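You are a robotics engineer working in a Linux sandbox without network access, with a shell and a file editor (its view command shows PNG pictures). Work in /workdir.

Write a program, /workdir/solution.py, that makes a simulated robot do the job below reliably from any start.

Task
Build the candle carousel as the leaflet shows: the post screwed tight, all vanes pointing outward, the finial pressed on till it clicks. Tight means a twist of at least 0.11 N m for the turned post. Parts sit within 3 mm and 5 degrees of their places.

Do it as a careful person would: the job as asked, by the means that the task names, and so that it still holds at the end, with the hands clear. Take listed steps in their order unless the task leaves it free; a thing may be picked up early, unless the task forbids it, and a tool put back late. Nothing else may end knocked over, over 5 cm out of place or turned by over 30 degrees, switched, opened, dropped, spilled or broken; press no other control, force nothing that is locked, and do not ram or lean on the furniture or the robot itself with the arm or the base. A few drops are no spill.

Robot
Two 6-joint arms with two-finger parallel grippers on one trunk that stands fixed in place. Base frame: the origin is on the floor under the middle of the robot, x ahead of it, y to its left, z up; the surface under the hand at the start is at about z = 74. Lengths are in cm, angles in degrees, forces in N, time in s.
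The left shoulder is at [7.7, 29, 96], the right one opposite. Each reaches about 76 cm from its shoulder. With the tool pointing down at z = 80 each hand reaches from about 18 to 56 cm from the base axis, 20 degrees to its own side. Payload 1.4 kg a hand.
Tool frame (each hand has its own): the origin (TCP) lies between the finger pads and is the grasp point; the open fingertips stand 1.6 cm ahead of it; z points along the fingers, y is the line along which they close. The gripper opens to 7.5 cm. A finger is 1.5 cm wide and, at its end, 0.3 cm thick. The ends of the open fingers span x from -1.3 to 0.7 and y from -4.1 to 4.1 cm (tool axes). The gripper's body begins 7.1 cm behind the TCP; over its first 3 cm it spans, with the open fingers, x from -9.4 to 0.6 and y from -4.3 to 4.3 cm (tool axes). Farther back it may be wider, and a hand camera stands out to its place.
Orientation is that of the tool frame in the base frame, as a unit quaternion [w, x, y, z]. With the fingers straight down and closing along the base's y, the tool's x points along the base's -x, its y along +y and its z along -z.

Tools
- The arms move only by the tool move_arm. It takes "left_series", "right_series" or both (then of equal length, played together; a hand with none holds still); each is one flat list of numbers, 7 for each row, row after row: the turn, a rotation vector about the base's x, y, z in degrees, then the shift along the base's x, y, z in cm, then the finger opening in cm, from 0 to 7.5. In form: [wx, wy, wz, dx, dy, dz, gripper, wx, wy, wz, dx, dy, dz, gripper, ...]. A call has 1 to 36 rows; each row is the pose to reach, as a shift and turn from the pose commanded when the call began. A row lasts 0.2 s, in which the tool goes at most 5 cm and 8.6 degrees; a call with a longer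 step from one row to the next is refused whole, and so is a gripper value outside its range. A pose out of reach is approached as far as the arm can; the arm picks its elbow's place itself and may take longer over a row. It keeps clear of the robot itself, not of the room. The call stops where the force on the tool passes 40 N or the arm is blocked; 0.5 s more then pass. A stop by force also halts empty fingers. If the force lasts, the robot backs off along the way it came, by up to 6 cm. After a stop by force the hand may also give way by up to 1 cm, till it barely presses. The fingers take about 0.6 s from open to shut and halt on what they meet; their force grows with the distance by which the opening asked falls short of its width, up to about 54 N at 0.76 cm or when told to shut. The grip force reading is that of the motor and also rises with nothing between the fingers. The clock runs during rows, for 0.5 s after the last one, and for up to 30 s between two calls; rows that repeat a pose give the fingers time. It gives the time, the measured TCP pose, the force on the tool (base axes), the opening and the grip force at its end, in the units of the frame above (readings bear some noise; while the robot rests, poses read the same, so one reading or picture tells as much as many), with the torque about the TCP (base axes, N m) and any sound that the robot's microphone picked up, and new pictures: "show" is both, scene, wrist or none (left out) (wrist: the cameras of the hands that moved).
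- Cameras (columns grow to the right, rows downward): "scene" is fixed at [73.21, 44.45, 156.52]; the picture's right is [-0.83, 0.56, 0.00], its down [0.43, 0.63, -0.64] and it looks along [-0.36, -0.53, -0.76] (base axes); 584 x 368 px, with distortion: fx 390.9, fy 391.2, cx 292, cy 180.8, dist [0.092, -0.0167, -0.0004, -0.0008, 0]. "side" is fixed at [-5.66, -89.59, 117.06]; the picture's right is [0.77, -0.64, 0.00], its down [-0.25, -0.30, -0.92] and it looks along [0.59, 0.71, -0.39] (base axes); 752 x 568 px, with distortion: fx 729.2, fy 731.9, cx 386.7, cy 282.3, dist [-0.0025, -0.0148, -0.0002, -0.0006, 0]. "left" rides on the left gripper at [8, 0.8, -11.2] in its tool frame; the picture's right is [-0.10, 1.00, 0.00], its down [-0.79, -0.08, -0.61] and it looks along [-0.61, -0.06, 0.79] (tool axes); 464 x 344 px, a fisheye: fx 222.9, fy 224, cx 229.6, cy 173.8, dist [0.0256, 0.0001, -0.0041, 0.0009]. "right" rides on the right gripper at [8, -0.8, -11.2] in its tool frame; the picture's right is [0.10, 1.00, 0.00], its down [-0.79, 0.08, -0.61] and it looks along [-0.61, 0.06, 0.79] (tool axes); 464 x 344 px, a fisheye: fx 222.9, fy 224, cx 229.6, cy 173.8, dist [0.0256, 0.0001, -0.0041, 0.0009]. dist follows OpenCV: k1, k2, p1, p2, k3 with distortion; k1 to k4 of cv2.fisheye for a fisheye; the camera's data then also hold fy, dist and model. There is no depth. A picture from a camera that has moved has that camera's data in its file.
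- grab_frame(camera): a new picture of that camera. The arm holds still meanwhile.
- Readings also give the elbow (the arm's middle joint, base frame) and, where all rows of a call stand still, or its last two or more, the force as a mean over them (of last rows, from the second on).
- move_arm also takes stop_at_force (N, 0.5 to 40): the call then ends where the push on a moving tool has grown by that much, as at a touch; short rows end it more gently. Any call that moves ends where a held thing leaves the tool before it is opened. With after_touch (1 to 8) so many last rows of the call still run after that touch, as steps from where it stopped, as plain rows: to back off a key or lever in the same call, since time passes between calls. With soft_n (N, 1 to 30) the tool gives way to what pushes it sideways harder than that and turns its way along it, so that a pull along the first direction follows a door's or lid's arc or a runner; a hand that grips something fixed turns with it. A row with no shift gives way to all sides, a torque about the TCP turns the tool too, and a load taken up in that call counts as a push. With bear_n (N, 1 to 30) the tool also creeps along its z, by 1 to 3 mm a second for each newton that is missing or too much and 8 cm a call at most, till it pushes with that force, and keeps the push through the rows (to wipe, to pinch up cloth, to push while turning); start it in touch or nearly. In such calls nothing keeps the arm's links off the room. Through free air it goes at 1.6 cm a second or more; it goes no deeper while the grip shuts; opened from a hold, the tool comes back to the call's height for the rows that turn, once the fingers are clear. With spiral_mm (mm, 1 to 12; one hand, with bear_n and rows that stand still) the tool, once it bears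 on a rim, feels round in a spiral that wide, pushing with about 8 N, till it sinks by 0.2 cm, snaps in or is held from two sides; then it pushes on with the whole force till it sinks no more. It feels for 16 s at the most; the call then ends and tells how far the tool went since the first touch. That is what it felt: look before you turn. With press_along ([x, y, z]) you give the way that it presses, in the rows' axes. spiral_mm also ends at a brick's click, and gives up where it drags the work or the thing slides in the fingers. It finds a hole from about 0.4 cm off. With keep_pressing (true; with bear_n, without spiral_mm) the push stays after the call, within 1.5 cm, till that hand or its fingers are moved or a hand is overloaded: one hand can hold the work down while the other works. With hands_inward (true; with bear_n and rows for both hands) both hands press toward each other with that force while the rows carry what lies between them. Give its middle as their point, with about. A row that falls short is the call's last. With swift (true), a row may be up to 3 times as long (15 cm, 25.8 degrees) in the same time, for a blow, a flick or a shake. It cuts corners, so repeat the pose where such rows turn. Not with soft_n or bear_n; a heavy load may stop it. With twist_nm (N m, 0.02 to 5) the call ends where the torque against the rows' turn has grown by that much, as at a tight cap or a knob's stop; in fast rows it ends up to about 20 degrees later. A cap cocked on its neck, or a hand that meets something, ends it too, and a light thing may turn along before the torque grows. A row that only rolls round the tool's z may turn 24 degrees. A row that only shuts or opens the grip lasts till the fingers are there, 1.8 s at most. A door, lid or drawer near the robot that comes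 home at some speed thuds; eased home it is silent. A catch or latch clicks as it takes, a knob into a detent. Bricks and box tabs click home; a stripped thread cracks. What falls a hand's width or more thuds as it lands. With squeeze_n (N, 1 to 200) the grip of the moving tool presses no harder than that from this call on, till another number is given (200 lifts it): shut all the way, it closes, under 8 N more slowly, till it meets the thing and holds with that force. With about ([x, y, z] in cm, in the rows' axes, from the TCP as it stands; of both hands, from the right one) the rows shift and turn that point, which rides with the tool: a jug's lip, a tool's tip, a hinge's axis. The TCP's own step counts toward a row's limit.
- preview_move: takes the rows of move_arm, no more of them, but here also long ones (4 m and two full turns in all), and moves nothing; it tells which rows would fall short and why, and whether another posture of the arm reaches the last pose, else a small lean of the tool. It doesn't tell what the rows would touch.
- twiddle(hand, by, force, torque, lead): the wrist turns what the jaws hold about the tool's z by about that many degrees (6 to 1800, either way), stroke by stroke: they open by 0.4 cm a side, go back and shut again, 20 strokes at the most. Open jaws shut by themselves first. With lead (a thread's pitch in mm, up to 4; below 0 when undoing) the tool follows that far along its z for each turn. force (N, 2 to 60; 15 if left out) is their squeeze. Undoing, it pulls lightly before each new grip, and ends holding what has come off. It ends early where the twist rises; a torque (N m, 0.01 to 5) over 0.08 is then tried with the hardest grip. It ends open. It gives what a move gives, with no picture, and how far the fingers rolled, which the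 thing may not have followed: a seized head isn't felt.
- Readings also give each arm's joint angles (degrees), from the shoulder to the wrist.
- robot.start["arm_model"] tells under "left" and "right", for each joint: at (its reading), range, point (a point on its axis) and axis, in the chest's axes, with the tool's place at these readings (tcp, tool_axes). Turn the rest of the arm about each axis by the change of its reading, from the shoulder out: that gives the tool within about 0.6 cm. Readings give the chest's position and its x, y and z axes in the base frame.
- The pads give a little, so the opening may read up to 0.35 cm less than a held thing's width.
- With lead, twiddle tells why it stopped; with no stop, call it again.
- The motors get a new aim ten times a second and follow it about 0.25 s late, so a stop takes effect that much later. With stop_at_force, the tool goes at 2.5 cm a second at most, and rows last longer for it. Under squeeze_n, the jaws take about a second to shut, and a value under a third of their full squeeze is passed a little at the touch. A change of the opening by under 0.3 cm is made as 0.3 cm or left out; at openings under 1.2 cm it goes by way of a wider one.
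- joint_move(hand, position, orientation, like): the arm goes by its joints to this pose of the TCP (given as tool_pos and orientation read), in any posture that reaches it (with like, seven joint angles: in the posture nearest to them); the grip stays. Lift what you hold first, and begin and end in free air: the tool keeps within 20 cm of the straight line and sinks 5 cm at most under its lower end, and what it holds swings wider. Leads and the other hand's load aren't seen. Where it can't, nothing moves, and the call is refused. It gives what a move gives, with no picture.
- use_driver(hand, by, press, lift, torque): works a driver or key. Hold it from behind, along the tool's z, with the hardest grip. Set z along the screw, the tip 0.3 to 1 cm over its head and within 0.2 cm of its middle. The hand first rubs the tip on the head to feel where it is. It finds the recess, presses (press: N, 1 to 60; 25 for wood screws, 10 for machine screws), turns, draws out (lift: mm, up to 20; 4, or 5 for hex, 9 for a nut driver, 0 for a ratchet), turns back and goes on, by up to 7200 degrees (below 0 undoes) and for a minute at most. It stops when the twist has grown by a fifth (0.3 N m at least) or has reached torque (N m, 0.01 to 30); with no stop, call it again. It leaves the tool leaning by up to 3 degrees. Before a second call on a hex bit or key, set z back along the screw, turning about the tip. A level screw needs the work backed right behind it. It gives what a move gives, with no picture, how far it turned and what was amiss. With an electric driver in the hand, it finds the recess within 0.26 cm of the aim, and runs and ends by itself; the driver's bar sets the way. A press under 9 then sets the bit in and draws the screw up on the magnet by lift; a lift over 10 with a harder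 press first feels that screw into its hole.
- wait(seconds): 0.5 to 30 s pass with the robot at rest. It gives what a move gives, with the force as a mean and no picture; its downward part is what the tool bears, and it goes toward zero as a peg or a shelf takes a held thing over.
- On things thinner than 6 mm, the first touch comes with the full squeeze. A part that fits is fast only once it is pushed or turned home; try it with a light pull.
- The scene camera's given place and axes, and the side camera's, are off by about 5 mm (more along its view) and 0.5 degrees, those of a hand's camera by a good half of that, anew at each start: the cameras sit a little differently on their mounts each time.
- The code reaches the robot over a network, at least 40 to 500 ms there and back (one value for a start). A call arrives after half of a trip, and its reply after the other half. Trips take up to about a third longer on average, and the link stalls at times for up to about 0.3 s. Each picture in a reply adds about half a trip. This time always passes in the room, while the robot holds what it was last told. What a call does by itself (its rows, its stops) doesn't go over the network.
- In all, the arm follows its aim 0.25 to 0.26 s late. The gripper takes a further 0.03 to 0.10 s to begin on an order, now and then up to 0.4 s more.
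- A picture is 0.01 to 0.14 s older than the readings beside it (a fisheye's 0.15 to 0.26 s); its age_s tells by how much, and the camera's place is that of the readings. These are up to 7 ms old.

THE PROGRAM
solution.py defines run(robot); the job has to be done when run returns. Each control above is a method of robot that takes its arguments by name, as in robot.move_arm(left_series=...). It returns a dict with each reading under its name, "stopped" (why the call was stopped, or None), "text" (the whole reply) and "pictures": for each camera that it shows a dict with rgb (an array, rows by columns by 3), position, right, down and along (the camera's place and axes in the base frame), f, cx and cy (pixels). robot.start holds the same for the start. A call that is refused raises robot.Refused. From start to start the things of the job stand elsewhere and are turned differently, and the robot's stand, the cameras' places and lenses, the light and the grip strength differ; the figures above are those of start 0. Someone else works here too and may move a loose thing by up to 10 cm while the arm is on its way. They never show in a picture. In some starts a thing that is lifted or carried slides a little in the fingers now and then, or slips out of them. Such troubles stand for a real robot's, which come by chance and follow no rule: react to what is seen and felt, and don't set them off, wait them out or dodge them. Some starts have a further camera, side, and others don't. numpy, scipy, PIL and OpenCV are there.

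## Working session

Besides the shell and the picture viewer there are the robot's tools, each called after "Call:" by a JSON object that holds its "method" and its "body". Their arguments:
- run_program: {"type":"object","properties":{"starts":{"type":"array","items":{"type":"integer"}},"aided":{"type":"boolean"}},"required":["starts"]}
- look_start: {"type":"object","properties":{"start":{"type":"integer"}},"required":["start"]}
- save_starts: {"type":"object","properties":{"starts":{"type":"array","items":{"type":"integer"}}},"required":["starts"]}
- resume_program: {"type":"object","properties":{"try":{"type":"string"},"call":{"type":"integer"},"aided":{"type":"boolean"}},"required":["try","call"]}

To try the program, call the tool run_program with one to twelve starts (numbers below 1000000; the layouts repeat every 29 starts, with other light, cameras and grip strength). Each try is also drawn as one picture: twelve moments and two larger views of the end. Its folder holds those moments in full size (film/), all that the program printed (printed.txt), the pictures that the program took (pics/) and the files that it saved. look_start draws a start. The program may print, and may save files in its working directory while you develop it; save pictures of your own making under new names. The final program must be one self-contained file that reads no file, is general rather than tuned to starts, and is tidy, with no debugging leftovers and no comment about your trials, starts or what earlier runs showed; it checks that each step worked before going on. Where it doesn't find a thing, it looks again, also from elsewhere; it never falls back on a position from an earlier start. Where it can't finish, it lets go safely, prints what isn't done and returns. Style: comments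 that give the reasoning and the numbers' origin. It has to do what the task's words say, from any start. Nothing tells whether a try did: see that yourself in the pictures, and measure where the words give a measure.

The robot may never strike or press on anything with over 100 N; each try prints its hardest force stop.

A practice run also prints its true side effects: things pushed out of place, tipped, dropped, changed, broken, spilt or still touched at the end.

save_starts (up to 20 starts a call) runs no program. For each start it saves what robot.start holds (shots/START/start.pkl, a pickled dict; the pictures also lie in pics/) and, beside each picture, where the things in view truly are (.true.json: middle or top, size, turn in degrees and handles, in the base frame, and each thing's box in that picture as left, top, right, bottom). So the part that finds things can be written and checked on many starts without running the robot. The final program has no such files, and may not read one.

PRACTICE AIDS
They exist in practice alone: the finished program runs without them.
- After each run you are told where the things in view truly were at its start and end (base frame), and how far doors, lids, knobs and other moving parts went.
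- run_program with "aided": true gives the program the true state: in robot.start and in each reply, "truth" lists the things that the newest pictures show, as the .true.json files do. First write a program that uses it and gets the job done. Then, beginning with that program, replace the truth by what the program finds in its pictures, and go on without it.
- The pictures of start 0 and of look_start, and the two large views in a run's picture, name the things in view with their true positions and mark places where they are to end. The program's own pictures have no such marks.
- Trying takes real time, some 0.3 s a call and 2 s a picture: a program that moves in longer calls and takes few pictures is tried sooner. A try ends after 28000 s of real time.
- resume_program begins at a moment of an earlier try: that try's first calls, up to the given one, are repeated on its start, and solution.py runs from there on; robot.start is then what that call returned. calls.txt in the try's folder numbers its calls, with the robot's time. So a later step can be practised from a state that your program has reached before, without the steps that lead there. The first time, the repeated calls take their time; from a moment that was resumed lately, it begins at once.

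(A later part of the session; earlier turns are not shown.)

```bash
cd /workdir && cat src/10_geometry.py src/20_kinematics.py src/30_arm.py src/40_shapes.py
```

```text
import cv2
import numpy as np
from scipy import ndimage
from scipy.sparse.csgraph import dijkstra
from scipy.spatial import ConvexHull
from scipy.spatial.distance import cdist
from scipy.spatial.transform import Rotation

TABLE = 74.0    # height of the bench, from the task; the calibration refers the arms to it
X, Y, Z = range(3)
UP = np.array([0.0, 0.0, 1.0])


class Failed(Exception):
    """A step did not work; the caller looks again and retries, or gives up."""


class Stopped(Failed):
    """The robot ended a move early."""


# ---------------------------------------------------------------------------------------------
# Poses: 4 x 4 matrices, in cm and degrees. Most helpers take whole stacks of them.
# ---------------------------------------------------------------------------------------------

def norm(v):
    return np.sqrt((v * v).sum(-1))


def unit(v):
    v = np.asarray(v, float)
    return v / (norm(v)[..., None] + 1e-12)


def shift(x=0.0, y=0.0, z=0.0):
    T = np.zeros(np.broadcast(x, y, z).shape + (4, 4)) + np.eye(4)
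    T[..., 0, 3], T[..., 1, 3], T[..., 2, 3] = x, y, z
    return T


def turn(axis, degrees):
    a = np.radians(degrees)
    T = np.zeros(np.shape(a) + (4, 4)) + np.eye(4)
    i, j = (axis + 1) % 3, (axis + 2) % 3
    T[..., i, i] = T[..., j, j] = np.cos(a)
    T[..., j, i], T[..., i, j] = np.sin(a), -np.sin(a)
    return T


def frame(x, z, origin):
    """The pose with this z axis, and its x axis as near to x as can be."""
    z = unit(z)
    y = unit(np.cross(z, x))
    T = shift(*np.moveaxis(origin + 0 * y, -1, 0))
    T[..., :3, 0], T[..., :3, 1], T[..., :3, 2] = np.cross(y, z), y, z
    return T


def inverse(T):
    out = np.zeros(T.shape) + np.eye(4)
    out[..., :3, :3] = np.swapaxes(T[..., :3, :3], -1, -2)
    out[..., :3, 3:] = -out[..., :3, :3] @ T[..., :3, 3:]
    return out


def moved(T, points):
    return points @ np.swapaxes(T[..., :3, :3], -1, -2) + T[..., None, :3, 3]


def motion(step):
    """Six numbers (rotation vector in degrees, shift) as a pose."""
    step = np.asarray(step, float)
    T = shift(step[..., 3], step[..., 4], step[..., 5])
    T[..., :3, :3] = Rotation.from_rotvec(np.radians(step[..., :3])).as_matrix()
    return T


def numbers(T):
    """The inverse of motion()."""
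    return np.concatenate([np.degrees(Rotation.from_matrix(T[..., :3, :3]).as_rotvec()), T[..., :3, 3]], -1)


def between(A, B, count):
    """Poses on the straight way from A to B, without A."""
    return A @ motion(np.linspace(0, 1, count + 1)[1:, None] * numbers(inverse(A) @ B))


def angle(a, b):
    return np.degrees(np.arccos(np.clip((unit(a) * unit(b)).sum(-1), -1, 1)))


def grid(*axes):
    """All combinations of the given values, one flat array for each."""
    return [a.ravel() for a in np.meshgrid(*axes, indexing="ij")]


def spread(points, count):
    """So many of the points, each as far as can be from those before it."""
    chosen, far = [], norm(points - points.mean(0))
    for k in range(count):
        chosen.append(points[np.argmax(far)])
        far = np.minimum(far if k else np.inf, norm(points - chosen[-1]))
    return np.array(chosen)


# ---------------------------------------------------------------------------------------------
# Convex solids. They answer two questions: what would touch, and what hides what.
# ---------------------------------------------------------------------------------------------

class Solids:
    SIDES = 18      # enough for a 16-sided drum with its two ends

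    def __init__(self, planes, balls):
        self.planes, self.balls = planes, balls     # n.p <= d for each plane; bounding spheres

    @classmethod
    def around(cls, *clouds):
        """One convex hull for each cloud of corner points."""
        planes, balls = np.zeros((len(clouds), cls.SIDES, 4)), np.zeros((len(clouds), 4))
        for k, cloud in enumerate(clouds):
            cloud = np.asarray(cloud, float)
            faces = ConvexHull(cloud).equations[:, :3]
            faces = faces[np.triu(faces @ faces.T > 0.9999, 1).sum(0) == 0]
            # Spare planes box the hull in, which keeps distances honest beyond sharp edges.
            normals = np.resize(np.vstack([faces, np.eye(3), -np.eye(3)]), (cls.SIDES, 3))
            planes[k] = np.c_[normals, (normals @ cloud.T).max(1)]
            middle = (cloud.min(0) + cloud.max(0)) / 2
            balls[k] = np.r_[middle, norm(cloud - middle).max()]
        return cls(planes, balls)

    @classmethod
    def join(cls, many):
        many = [cls.around()] + list(many)
        return cls(np.concatenate([s.planes for s in many]), np.concatenate([s.balls for s in many]))

    def at(self, T):
        normals = self.planes[..., :3] @ T[:3, :3].T
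        planes = np.concatenate([normals, (self.planes[..., 3] + normals @ T[:3, 3])[..., None]], -1)
        return Solids(planes, np.c_[moved(T, self.balls[:, :3]), self.balls[:, 3]])

    def grown(self, by):
        return Solids(self.planes + [0, 0, 0, by], self.balls + [0, 0, 0, 2 * by])

    def clearance(self, balls, reach=3.0):
        """Least distance, up to reach, for each set of spheres (..., n, 4)."""
        flat = balls.reshape(-1, 4)
        out = np.full(len(flat), reach)
        for at in range(0, len(flat), 4000):
            part = flat[at:at + 4000]
            i, j = np.nonzero(cdist(part[:, :3], self.balls[:, :3]) < part[:, 3:] + self.balls[:, 3] + reach)
            planes = self.planes[j]
            depth = ((planes[..., :3] @ part[i, :3, None])[..., 0] - planes[..., 3]).max(1)
            np.minimum.at(out, at + i, depth - part[i, 3])
        return out.reshape(balls.shape[:-1]).min(-1)

    def hide(self, points, eye):
        """Which points have a solid between them and the eye."""
        to_ball, to_point = self.balls[:, :3] - eye, points - eye
        along = unit(to_point) @ to_ball.T
        i, j = np.nonzero(((to_ball ** 2).sum(1) - np.maximum(along, 0) ** 2 < self.balls[:, 3] ** 2)
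                          & (along - self.balls[:, 3] < norm(to_point)[:, None]))
        planes = self.planes[j]
        a = (planes[..., :3] @ points[i, :, None])[..., 0] - planes[..., 3] + 0.03
        b = (self.planes[..., :3] @ eye - self.planes[..., 3] + 0.03)[j]
        cut = a / np.where(a == b, 1e-9, a - b)
        enters = np.where(a > 0, np.where(b > 0, 2, cut), 0).max(1)
        leaves = np.where((a <= 0) & (b > 0), cut, 1).min(1)
        out = np.zeros(len(points), bool)
        out[i[enters < leaves]] = True
        return out


def box(xs, ys, zs):
    return np.stack(grid(xs, ys, zs), -1).astype(float)


def circle(radius, z, count=16, phase=0.0):
    a = (np.arange(count) + phase) * 2 * np.pi / count
    return np.c_[radius * np.cos(a), radius * np.sin(a), np.full(count, z)]


def drum(radius, z0, z1):
    return np.vstack([circle(radius, z0), circle(radius, z1)])


def spheres(points, radius=0.0):
    points = np.asarray(points, float)
    return np.c_[points, np.full(len(points), radius)]


def carried(T, balls):
    """Spheres moved by a pose or by a stack of poses."""
    points = moved(T, balls[..., :3])
    return np.concatenate([points, np.broadcast_to(balls[..., 3:], points.shape[:-1] + (1,))], -1)


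# ---------------------------------------------------------------------------------------------
# The arms' build. Link lengths and joint ranges are those of robot.start["arm_model"].
# ---------------------------------------------------------------------------------------------

SIDES = {"left": 1, "right": -1}
UPPER_ARM, FOREARM, WRIST_LINK, HAND = 26.4, (24.5, 0.0, 6.0), 7.4, (16.63, 0.0, -4.4)
# The range that is planned in: room is left for the servo's offsets, and the wrist keeps away
# from its stretched ends, where the tool pose no longer tells the joints apart.
PLAN_RANGE = np.array([[-80, -35, 8, -82, 14, -110], [95, 105, 148, 82, 166, 110]], float)


def links(side, q):
    """The frames of the five links and of the tool, for joint angles (..., 6)."""
    out = [shift(6, 30 * side, 96) @ turn(Z, -side * q[..., 0])]
    out.append(out[-1] @ shift(x=2) @ turn(Y, q[..., 1]))
    out.append(out[-1] @ shift(z=UPPER_ARM) @ turn(Y, q[..., 2] - 90))
    out.append(out[-1] @ shift(*FOREARM) @ turn(Y, q[..., 3]))
    out.append(out[-1] @ shift(x=WRIST_LINK) @ turn(Z, side * (q[..., 4] - 90)))
    out.append(out[-1] @ turn(X, -side * q[..., 5]) @ (shift(*HAND) @ turn(Y, 90)))
    return out


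def joints_for(side, T):
    """Joint angles for tool poses, elbow up; NaN where a pose is too far."""
    wrist = T[..., :3, 3] - HAND[0] * T[..., :3, 2] + HAND[2] * T[..., :3, 0] - [6, 30 * side, 96]
    swing = np.arctan2(wrist[..., 1], wrist[..., 0])
    M = turn(Z, -np.degrees(swing)) @ T @ turn(Y, -90)
    pitch = np.arctan2(-M[..., 2, 0], M[..., 0, 0])
    out = np.hypot(wrist[..., 0], wrist[..., 1]) - 2 - WRIST_LINK * np.cos(pitch)
    up = wrist[..., 2] + WRIST_LINK * np.sin(pitch)
    span = np.hypot(out, up)
    cosine = (UPPER_ARM ** 2 + span ** 2 - np.dot(FOREARM, FOREARM)) / (2 * UPPER_ARM * span)
    upper = np.arctan2(up, out) + np.arccos(np.where(np.abs(cosine) < 1, cosine, np.nan))
    fore = np.arctan2(FOREARM[2], FOREARM[0]) - np.arctan2(up - UPPER_ARM * np.sin(upper),
                                                           out - UPPER_ARM * np.cos(upper))
    return np.degrees(np.stack([-side * swing, np.pi / 2 - upper, fore + upper,
                                (pitch - fore + np.pi) % (2 * np.pi) - np.pi,
                                np.pi / 2 + side * np.arcsin(np.clip(M[..., 1, 0], -1, 1)),
                                -side * np.arctan2(-M[..., 1, 2], M[..., 1, 1])], -1))


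def joint_axes(side, q):
    """A point on each joint's axis, and the axis' direction; both (..., 6, 3)."""
    F = links(side, q)
    points = [f[..., :3, 3] for f in F[:5]] + [F[4][..., :3, 3]]
    axes = [-side * F[0][..., :3, 2]] + [f[..., :3, 1] for f in F[1:4]]
    axes += [side * F[4][..., :3, 2], -side * F[4][..., :3, 0]]
    return np.stack(points, -2), np.stack(axes, -2)


def weight_torques(side, q):
    """About what the arm's own weight asks of each joint, in N m. Light arms bend under it."""
    F = links(side, q)
    points, axes = joint_axes(side, q)
    out = np.zeros(np.shape(q))
    for link, newtons, centre in ((1, 14.4, (0, 0, 13)), (2, 9.6, (12, 0, 5.4)), (3, 8.5, (6.3, 0, 0.3)),
                                  (4, 5.4, (7.5, 0, 0))):
        lever = (F[link] @ np.r_[centre, 1])[..., None, :3] - points
        torque = newtons * (lever[..., 0] * axes[..., 1] - lever[..., 1] * axes[..., 0]) / 100
        out[..., :link + 1] += torque[..., :link + 1]
    return out


def spare_range(q):
    """Degrees left to the nearest end of the planned range; below 0 for a pose out of reach."""
    return np.nan_to_num(np.minimum(q - PLAN_RANGE[0], PLAN_RANGE[1] - q).min(-1), nan=-99.0)


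def read_pose(reply, name):
    w, x, y, z = reply[name + "_orientation"]
    T = shift(*reply[name + "_tool_pos"])
    T[:3, :3] = Rotation.from_quat([x, y, z, w]).as_matrix()
    return T


# A finger in cross sections: (z, its back's x, its thickness), measured in the hand cameras'
# pictures and rounded up to the task's figures. Its front is straight, at x = FINGER_FRONT.
FINGER = ((1.55, -0.7, 0.3), (0.23, -1.85, 0.45), (-1.27, -2.8, 0.7), (-3.2, -4.6, 1.5), (-5.6, -9.0, 2.5))
FINGER_FRONT = 0.65


def finger_clouds():
    """Corner points of the +y finger's convex pieces, its pad at y = 0."""
    ring = [box((back, FINGER_FRONT), (0, thick), (z,)) for z, back, thick in FINGER]
    return [np.vstack(pair) for pair in zip(ring, ring[1:])]


def finger_points():
    """Points on the +y finger's skin, densest at the tip."""
    z, back, thick = np.array(FINGER[::-1]).T
    return np.vstack([box(np.linspace(np.interp(at, z, back), FINGER_FRONT, across),
                          (0, np.interp(at, z, thick)), (at,))
                      for at, across in ((1.55, 3), (0.9, 4), (0.23, 4), (-0.6, 4), (-1.5, 4), (-2.6, 4),
                                         (-4.0, 4), (-5.6, 4))])


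FINGER_SOLIDS, FINGER_POINTS = Solids.around(*finger_clouds()), spheres(finger_points())
MIRROR = np.diag([1.0, -1.0, 1.0, 1.0])
# The gripper's body, its motor and the camera's boom (tool frame), as solids and as spheres.
BODY_SOLIDS = Solids.around(box((-9.6, 0.9), (-5.2, 5.2), (-10.2, -5.6)), drum(3.6, -17, -10) + [-4.4, 0, 0])
CAMERA_SOLIDS = Solids.around(box((6.2, 9.9), (-2.3, 2.3), (-13.2, -9.6)), box((-1, 7), (-1.3, 1.3), (-13, -10.4)))
BODY_SPHERES = np.vstack([spheres(box((-8.2, -5.7, -3.1, -0.5), (-3.9, -1.3, 1.3, 3.9), (-7.2, -9.2)), 1.7),
                          spheres(box((-4.4,), (0,), (-11.5, -14, -16.6)), 4.0),
                          spheres(box((1, 2.8, 4.6), (0,), (-11.7,)), 1.3), [[8.1, 0, -11.4, 2.4]]])
# Upper arm, forearm and the link to the wrist, each in its own frame.
LINK_SOLIDS = {1: Solids.around(box((-4, 4), (-5, 5), (0, 30.5))),
               2: Solids.around(box((-3.5, 27.5), (-4.5, 4.5), (1.5, 9.5))),
               3: Solids.around(box((0, 10.5), (-3.8, 3.8), (-3.5, 7.5)))}
LINK_SPHERES = {1: spheres(box((0,), (0,), (20, 26.4)), 5.0),
                2: spheres(box((3, 8.5, 14, 19.5, 24.5), (0,), (6,)), 4.4),
                3: spheres([(3, 0, 2), (7.4, 0, 4.5)], 4.0)}
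# The robot's slab, its mast and the two shoulders.
TRUNK = Solids.around(box((-15, 17.5), (-43, 43), (70, 86)), drum(4, 86, 170) + [-2, 0, 0],
                      drum(7, 86, 101) + [6, 30, 0], drum(7, 86, 101) + [6, -30, 0])


def hand_solids(gap, camera=True):
    finger = FINGER_SOLIDS.at(shift(y=gap / 2))
    return Solids.join([finger, finger.at(MIRROR), BODY_SOLIDS] + [CAMERA_SOLIDS] * camera)


def hand_spheres(gap):
    """The hand at one opening or at many. All but the fingers is padded, as it is known less well."""
    finger = FINGER_POINTS + np.multiply.outer(gap, [0, 0.5, 0, 0])[..., None, :]
    body = np.broadcast_to(BODY_SPHERES + [0, 0, 0, 0.4], np.shape(gap) + BODY_SPHERES.shape)
    return np.concatenate([finger, finger * [1, -1, 1, 1], body], -2)


# ---------------------------------------------------------------------------------------------
# One arm: where it truly is, and how to bring it somewhere in spite of its soft, sticky joints.
# ---------------------------------------------------------------------------------------------

# What lies between the motors' readings and the camera, fitted anew at each start: the stand's
# tilt and place, the joints' zeros, their bend per N m, the camera's seat, and the gears' play.
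STAND, ZERO, BEND, SEAT, PLAY = (slice(6 * k, 6 * k + 6) for k in range(5))
USUAL_ERRORS = np.r_[np.zeros(12), 0, 0.02, 0.05, 0.6, 0.5, 0, np.zeros(6), -0.15, -0.06, -0.04, -0.12, -0.15, -0.11]
ERROR_SPREAD = np.r_[1.0, 1.2, 0.4, 0.4, 0.4, 0.5, 0.8, 1.2, 1.2, 2, 2, 3, 1e-3, 0.05, 0.08, 0.3, 0.3, 1e-3,
                     0.3, 0.3, 0.3, 0.25, 0.25, 0.4, np.full(6, 0.05)]
# A moving joint trails its aim by about so many degrees (friction over stiffness).
< truncated lines 336-338 >
...e move_arm's limits


class Arm:
    def __init__(self, name, start):
        self.name, self.side = name, SIDES[name]
        self.errors = USUAL_ERRORS.copy()
        self.mount = inverse(read_pose(start, name)) @ picture_pose(start["pictures"][name])
        self.play = np.zeros(6)
        self.take(start)
        self.aim = self.read.copy()                     # the commanded pose, as joint angles
        self.lead = np.array([-FRICTION, FRICTION])     # aim less reading while moving down, up
        self.strain = np.zeros(6)                       # the part of the aim that is there to push
        self.grip = self.gap                            # the commanded opening
        self.fix = np.eye(4)                            # what the last look nearby adds to the model
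        self.held, self.grasp = None, None              # the part in the hand, and in which grasp

    def take(self, reply):
        self.read = joints_for(self.side, read_pose(reply, self.name))
        self.gap = reply[self.name + "_finger_gap"]

    def bent(self, q, play, errors):
        return errors[..., ZERO] + errors[..., BEND] * weight_torques(self.side, q) + errors[..., PLAY] * play

    def stand(self, errors):
        return shift(6, 30 * self.side, 96) @ motion(errors[..., STAND]) @ shift(-6, -30 * self.side, -96)

    def camera_for(self, read, play, errors):
        tool = self.stand(errors) @ links(self.side, read + self.bent(read, play, errors))[-1]
        return tool @ self.mount @ motion(errors[..., SEAT])

    @property
    def camera(self):
        """The camera's pose in the tool frame."""
        return self.mount @ motion(self.errors[SEAT])

    @property
    def joints(self):
        """The true joint angles. All planning is done in these."""
        return self.read + self.bent(self.read, self.play, self.errors)

    @property
    def pose(self):
        return self.frames(self.joints)[-1]

    def frames(self, joints):
        stand = self.fix @ self.stand(self.errors)
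        return [stand @ F for F in links(self.side, joints)]

    def solve(self, T):
        return joints_for(self.side, inverse(self.fix @ self.stand(self.errors)) @ T)

    def spheres(self, joints, gap=None, load=None):
        """The arm at these joint angles, with a load (spheres in the tool frame), as spheres."""
        F = self.frames(joints)
        hand = [hand_spheres(self.gap if gap is None else gap)] + ([] if load is None else [load])
        return np.concatenate([carried(F[-1], balls) for balls in hand]
                              + [carried(F[k], LINK_SPHERES[k]) for k in LINK_SPHERES], -2)

    def solids(self, joints=None, gap=None, camera=True):
        F = self.frames(self.joints if joints is None else joints)
        return Solids.join([hand_solids(self.gap if gap is None else gap, camera).at(F[-1])]
                           + [solids.at(F[k]) for k, solids in LINK_SOLIDS.items()])

    def rows(self, aims):
        """Tool poses for these aims, with as many more between them as the row limits ask."""
        aims = np.vstack([self.aim, aims])
        while True:
            T = links(self.side, aims)[-1]
            step = numbers(inverse(T[:-1]) @ T[1:])
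            long = np.flatnonzero((norm(step[:, :3]) > ROW_DEGREES) | (norm(step[:, 3:]) > ROW_CM))
            if not len(long):
                return aims[1:]
            aims = np.insert(aims, long + 1, (aims[long] + aims[long + 1]) / 2, axis=0)

    def series(self, aims):
        T, now = links(self.side, aims)[-1], links(self.side, self.aim)[-1]
        rows = np.c_[numbers(T @ inverse(now))[:, :3], T[:, :3, 3] - now[:3, 3], np.full(len(T), self.grip)]
        return {self.name + "_series": rows.ravel().tolist()}

    def strain_for(self, joints, force):
        """How far the aim must lie beyond these joint angles for the tool to push with a force. It
        isn't along the push: the soft wrist would turn aside."""
        points, axes = joint_axes(self.side, joints)
        lever = links(self.side, joints)[-1][..., None, :3, 3] - points
        return np.cross(axes, lever / 100) @ force * (1 / STIFFNESS + self.errors[BEND])

    def aims_for(self, path):
        """Aims that lead each joint by its friction, in whichever way it has to move.

        Also returns the way (-1, 0, 1) in which each joint moves last, and how far it runs so."""
        aims, way, run = [], np.zeros(6), np.zeros(6)
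        at, idle = self.joints, self.aim - self.strain - self.read
        for joints in path:
            step = np.where(np.abs(joints - at) > 0.02, joints - at, 0)
            run = np.where(step * way < 0, 0, run) + np.abs(step)
            way, at = np.where(step != 0, np.sign(step), way), at + step
            lead = np.where(way > 0, self.lead[1], self.lead[0])
            # A joint that stuck at its last try needs that lead and more to break away.
            lead = np.where((way * (idle - lead) > 0) & (way * (idle - lead) < 0.6) & (run < 0.5), idle, lead)
            bent = self.bent(at - self.errors[ZERO], np.where(way == 0, self.play, way), self.errors)
            aims.append(np.where(way == 0, self.aim - self.strain, at - bent + lead))
        return np.array(aims), way, run


def picture_pose(picture):
    return frame(np.array(picture["right"], float), picture["along"], np.array(picture["position"], float))


# ---------------------------------------------------------------------------------------------
# The parts' shapes. Their sizes were measured by fitting these models to many calibrated pictures.
# ---------------------------------------------------------------------------------------------

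SMOOTH, CREASE, RIM = range(3)      # a smooth edge shows only as an outline; a rim is a hole's


class Shape:
    """Edges to look for in pictures, convex solids, and points on the skin."""

    def __init__(self, spacing=0.3):
        self.spacing, self.edges, self.clouds = spacing, [], []

    def edge(self, points, along, face, other_face, sharp):
        self.edges.append(np.hstack(np.broadcast_arrays(points, along, face, other_face)
                                    + (np.full((len(points), 1), sharp),)))

    def ring(self, centre, radius, face, other_face, sharp):
        """A circle round z; its two faces' normals are given as (outward, upward)."""
        out = circle(1, 0, max(12, int(2 * np.pi * radius / self.spacing)), 0.5)
        self.edge(centre + radius * out, np.cross(UP, out), face[0] * out + face[1] * UP,
                  other_face[0] * out + other_face[1] * UP, sharp)
        return self

    def turned(self, *profile):
        """A body of revolution from its (radius, z) profile, bottom to top."""
        profile = np.array(profile, float)
        rise = np.diff(profile, axis=0)
        face = unit(np.c_[rise[:, 1], -rise[:, 0]])
        for k in range(1, len(rise)):
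            self.ring(profile[k, 1] * UP, profile[k, 0], face[k - 1], face[k], int(face[k - 1] @ face[k] < 0.7))
        for k in np.flatnonzero(rise[:, 1] > 0.01):
            count = max(1, int(norm(rise[k]) / self.spacing))
            for part in (np.arange(count) + 0.5) / count:
                self.edge(circle(*(profile[k] + part * rise[k]), 32), circle(*unit(rise[k]), 32),
                          circle(*face[k], 32, -0.5), circle(*face[k], 32, 0.5), SMOOTH)
            self.clouds.append(np.vstack([circle(*profile[k]), circle(*profile[k + 1])]))
        return self

    def prism(self, corners, z0, z1, T=np.eye(4)):
        """A convex outline, counter-clockwise, raised from z0 to z1 and then moved by T."""
        corners = np.c_[corners, np.zeros(len(corners))] @ T[:3, :3].T + T[:3, 3]
        up, sides = T[:3, 2], np.roll(corners, -1, 0) - corners
        faces, thick = unit(np.cross(sides, up)), z1 - z0 > 0.5
        for k, side in enumerate(sides):
            count = max(2, int(norm(side) / self.spacing))
            line = corners[k] + (np.arange(count)[:, None] + 0.5) / count * side
            self.edge(line + z0 * up, unit(side), faces[k], -up, int(thick))
            self.edge(line + z1 * up, unit(side), faces[k], up, int(thick))
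            if thick:
                heights = z0 + (np.arange(4)[:, None] + 0.5) / 4 * (z1 - z0)
                self.edge(corners[k] + heights * up, up, faces[k - 1], faces[k], CREASE)
        self.clouds.append(np.vstack([corners + z0 * up, corners + z1 * up]))
        return self

    def block(self, half_x, half_y, z0, z1, T=np.eye(4)):
        return self.prism([(-half_x, -half_y), (half_x, -half_y), (half_x, half_y), (-half_x, half_y)], z0, z1, T)

    def round_holes(self, poses, radius):
        for T in poses:
            self.ring(T[:3, 3], radius, (0, 1), (-1, 0), RIM)
        return self

    def square_holes(self, poses, half):
        for T in (poses[:, None] @ turn(Z, [0, 90, 180, 270])).reshape(-1, 4, 4):
            self.edge(moved(T, box((half,), (-half / 2, 0, half / 2), (0,))), T[:3, 1], UP, -T[:3, 0], RIM)
        return self

    def done(self, steel_from=np.inf):
        edges = np.vstack(self.edges)
        self.points, self.along, self.face, self.other_face = np.split(edges[:, :12], 4, axis=1)
        self.sharp = edges[:, 12].astype(int)
        self.solids = Solids.around(*self.clouds)
        _, one_per_cell = np.unique(np.round(self.points / 0.6), axis=0, return_index=True)
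        self.skin = spheres(self.points[one_per_cell])
        self.middle = (self.points.min(0) + self.points.max(0)) / 2
        self.size = norm(self.points - self.middle).max()
        halo = self.points + 0.8 * unit(self.face + self.other_face)
        self.halo = spread(halo[self.solids.clearance(spheres(halo)[:, None]) > 0.55], 50)
        self.marks = spread(self.points[self.points[:, 2] < steel_from], 40)     # steel mirrors the mat
        return self


BASE_TOP, STUD_TOP, HUB_TOP, HUB_BOSS, POST_TIP, PEG = 1.7, 3.0, 1.8, 3.9, 16.76, 1.43
DISH, CUP_TOP = 1.12, 3.25
BASE_HOLES = turn(Z, 45 + 90 * np.arange(4)) @ shift(7.2, 0, BASE_TOP)
HUB_HOLES = turn(Z, 60 * np.arange(6)) @ shift(3.1, 0, HUB_TOP)
# A vane's origin is the top of its peg, its x runs along the blade, which is pitched about x.
BLADE = shift(z=0.83) @ turn(X, 31.5)
BLADE_OUTLINE = [(0.69, -0.52), (6.58, -2.07), (7.77, -1.48), (8.27, 0), (7.77, 1.48), (6.58, 2.07), (0.69, 0.52)]
# The bench's origin is the middle of its front edge. Three racks are screwed to it.
BENCH_DEPTH, BENCH_HALF_WIDTH = 66.9, 64.8
RACKS = ((shift(10.8, -28.8), 1.8, 15.0, 2.1), (shift(10.8, 28.8), 2.0, 13.5, 1.5), (shift(19.8, 28.8), 1.8, 13.5, 2.1))
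VANE_RACK_HOLES = shift(10.8, -28.8 + 5.2 * (np.arange(6) - 2.5), 2.1)
SOCKET_RACK_HOLES = shift(10.8, 28.8 + 7.2 * (np.arange(4) - 1.5), 1.5)
TAPER_RACK_SEATS = shift(19.8, 28.8 + 7.2 * (np.arange(4) - 1.5), 0.6)
# What must only be kept clear of: the leaflet on its stand, the goods along the bench's back, and
# the walls behind and left of the bench.
FURNITURE = Solids.around([(42, -1.5, 0), (36.8, -43.7, 0), (58.2, -3, 28), (52.8, -45.6, 28), (62.5, -4, 0), (57, -46, 0)],
                          box((54, 70), (-70, 70), (0, 13)), box((BENCH_DEPTH, 90), (-80, 80), (0, 90)),
                          box((-40, 90), (BENCH_HALF_WIDTH + 3, 90), (0, 90)))


def bench_shape():
    shape = Shape(0.7)
    for T, half_x, half_y, height in RACKS:
        shape.block(half_x, half_y, 0, height, T)
    front = box((0,), np.linspace(-60, 60, 100), (0,))
    shape.edge(front, np.eye(3)[Y], UP, unit([0.01, 0, -1]), SMOOTH)
    return shape.square_holes(VANE_RACK_HOLES, 0.54).round_holes(SOCKET_RACK_HOLES, 1.02).done()


SHAPES = {
    "bench": bench_shape(),
    "base": Shape(0.5).turned((0, 0), (9.5, 0), (9.5, BASE_TOP), (0, BASE_TOP))
                      .turned((0.23, BASE_TOP), (0.23, STUD_TOP), (0, STUD_TOP)).round_holes(BASE_HOLES, 0.92).done(1.8),
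    "hub": Shape().turned((0, 0), (4.2, 0), (4.2, HUB_TOP), (1.19, HUB_TOP), (1.19, HUB_BOSS), (0.38, HUB_BOSS),
                          (0.38, 4.75), (0, 4.75)).square_holes(HUB_HOLES, 0.54).done(),
    "post": Shape().turned((0, 0), (2.09, 0), (2.09, 1.42), (0.88, 3.01), (1.31, 4.93), (1.32, 11.15), (0.99, 12.33),
                           (1.07, 13.4), (0.23, 14.17), (0.22, POST_TIP), (0, POST_TIP)).done(14),
    "vane": Shape().block(0.69, 0.59, 0, 1.72).block(0.47, 0.47, -PEG, 0).prism(BLADE_OUTLINE, -0.1, 0.1, BLADE).done(),
    "socket": Shape().turned((0, 0), (0.85, 0), (0.85, DISH), (1.75, DISH), (1.87, 1.32), (0.88, 1.2), (0.88, 3.05),
                             (0.93, CUP_TOP), (0, CUP_TOP)).round_holes([shift(z=CUP_TOP)], 0.78).done(),
    "taper": Shape().turned((0, 0), (0.68, 0), (0.68, 5.63), (0.5, 6.18), (0.1, 6.68), (0, 6.68)).done(),
    "finial": Shape().turned((0, 0), (1.05, 0), (1.1, 0.8), (1.14, 1.5), (0.93, 2.3), (0.52, 3.3), (0.06, 4.0),
                             (0, 4.0)).done(),
}
COUNTS = {"base": 1, "hub": 1, "post": 1, "taper": 4, "socket": 4, "finial": 1, "vane": 6}
# How parts come to lie on the bench top, as the pictures show them.
LIES = {"vane": shift(z=0.69) @ turn(Y, -8) @ turn(X, -82.5), "post": shift(z=2.08) @ turn(Y, 95),
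        "finial": shift(z=1.45) @ turn(Y, 101), "taper": shift(z=0.68) @ turn(Y, 90)}


# Doubts about a pose: tilts and turn in degrees, shifts in cm. In a grip (tool axes) the pads
# settle one shift and two turns; the rest can slide.
STANDING, LYING = np.array([0.03, 0.03, 8, 0.5, 0.5, 0.004]), np.array([6, 6, 8, 0.5, 0.5, 0.3])
GRIPPED, SEATED = np.array([1.5, 6, 1.5, 0.25, 0.1, 0.25]), np.array([0.6, 0.6, 0.6, 0.06, 0.06, 0.06])


class Thing:
    def __init__(self, kind, pose):
        self.kind, self.shape, self.pose = kind, SHAPES[kind], pose
        self.in_hand = None     # its pose in the tool frame while a hand holds it
        self.host, self.seat = None, None   # what it is fitted to, and its pose in that one's frame
        self.tries = 0          # how often handling it has failed

    @property
    def middle(self):
        return moved(self.pose, self.shape.middle[None])[0]

    @property
    def tilt(self):
        return angle(self.pose[:3, 2], UP)

    @property
    def doubt(self):
        """How far it may be from where it is thought to be, as six spreads (see adjust)."""
        if self.in_hand is not None:
            return GRIPPED
        if self.host:       # the hub is free to spin
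            return SEATED * ((2, 2, 12, 1, 1, 1) if self.kind == "hub" else 1)
        return STANDING if self.tilt < 1 and abs(self.pose[2, 3] - TABLE) < 0.1 else LYING

    def solids(self):
        return self.shape.solids.at(self.pose)

    def line(self):
        """Itself, what it is fitted to, and so on down."""
        return [self] + (self.host.line() if self.host else [])


def carry_along(things):
    """Let fitted parts follow their hosts."""
    for thing in sorted(things, key=lambda t: len(t.line())):
        if thing.host:
            thing.pose = thing.host.pose @ thing.seat
```

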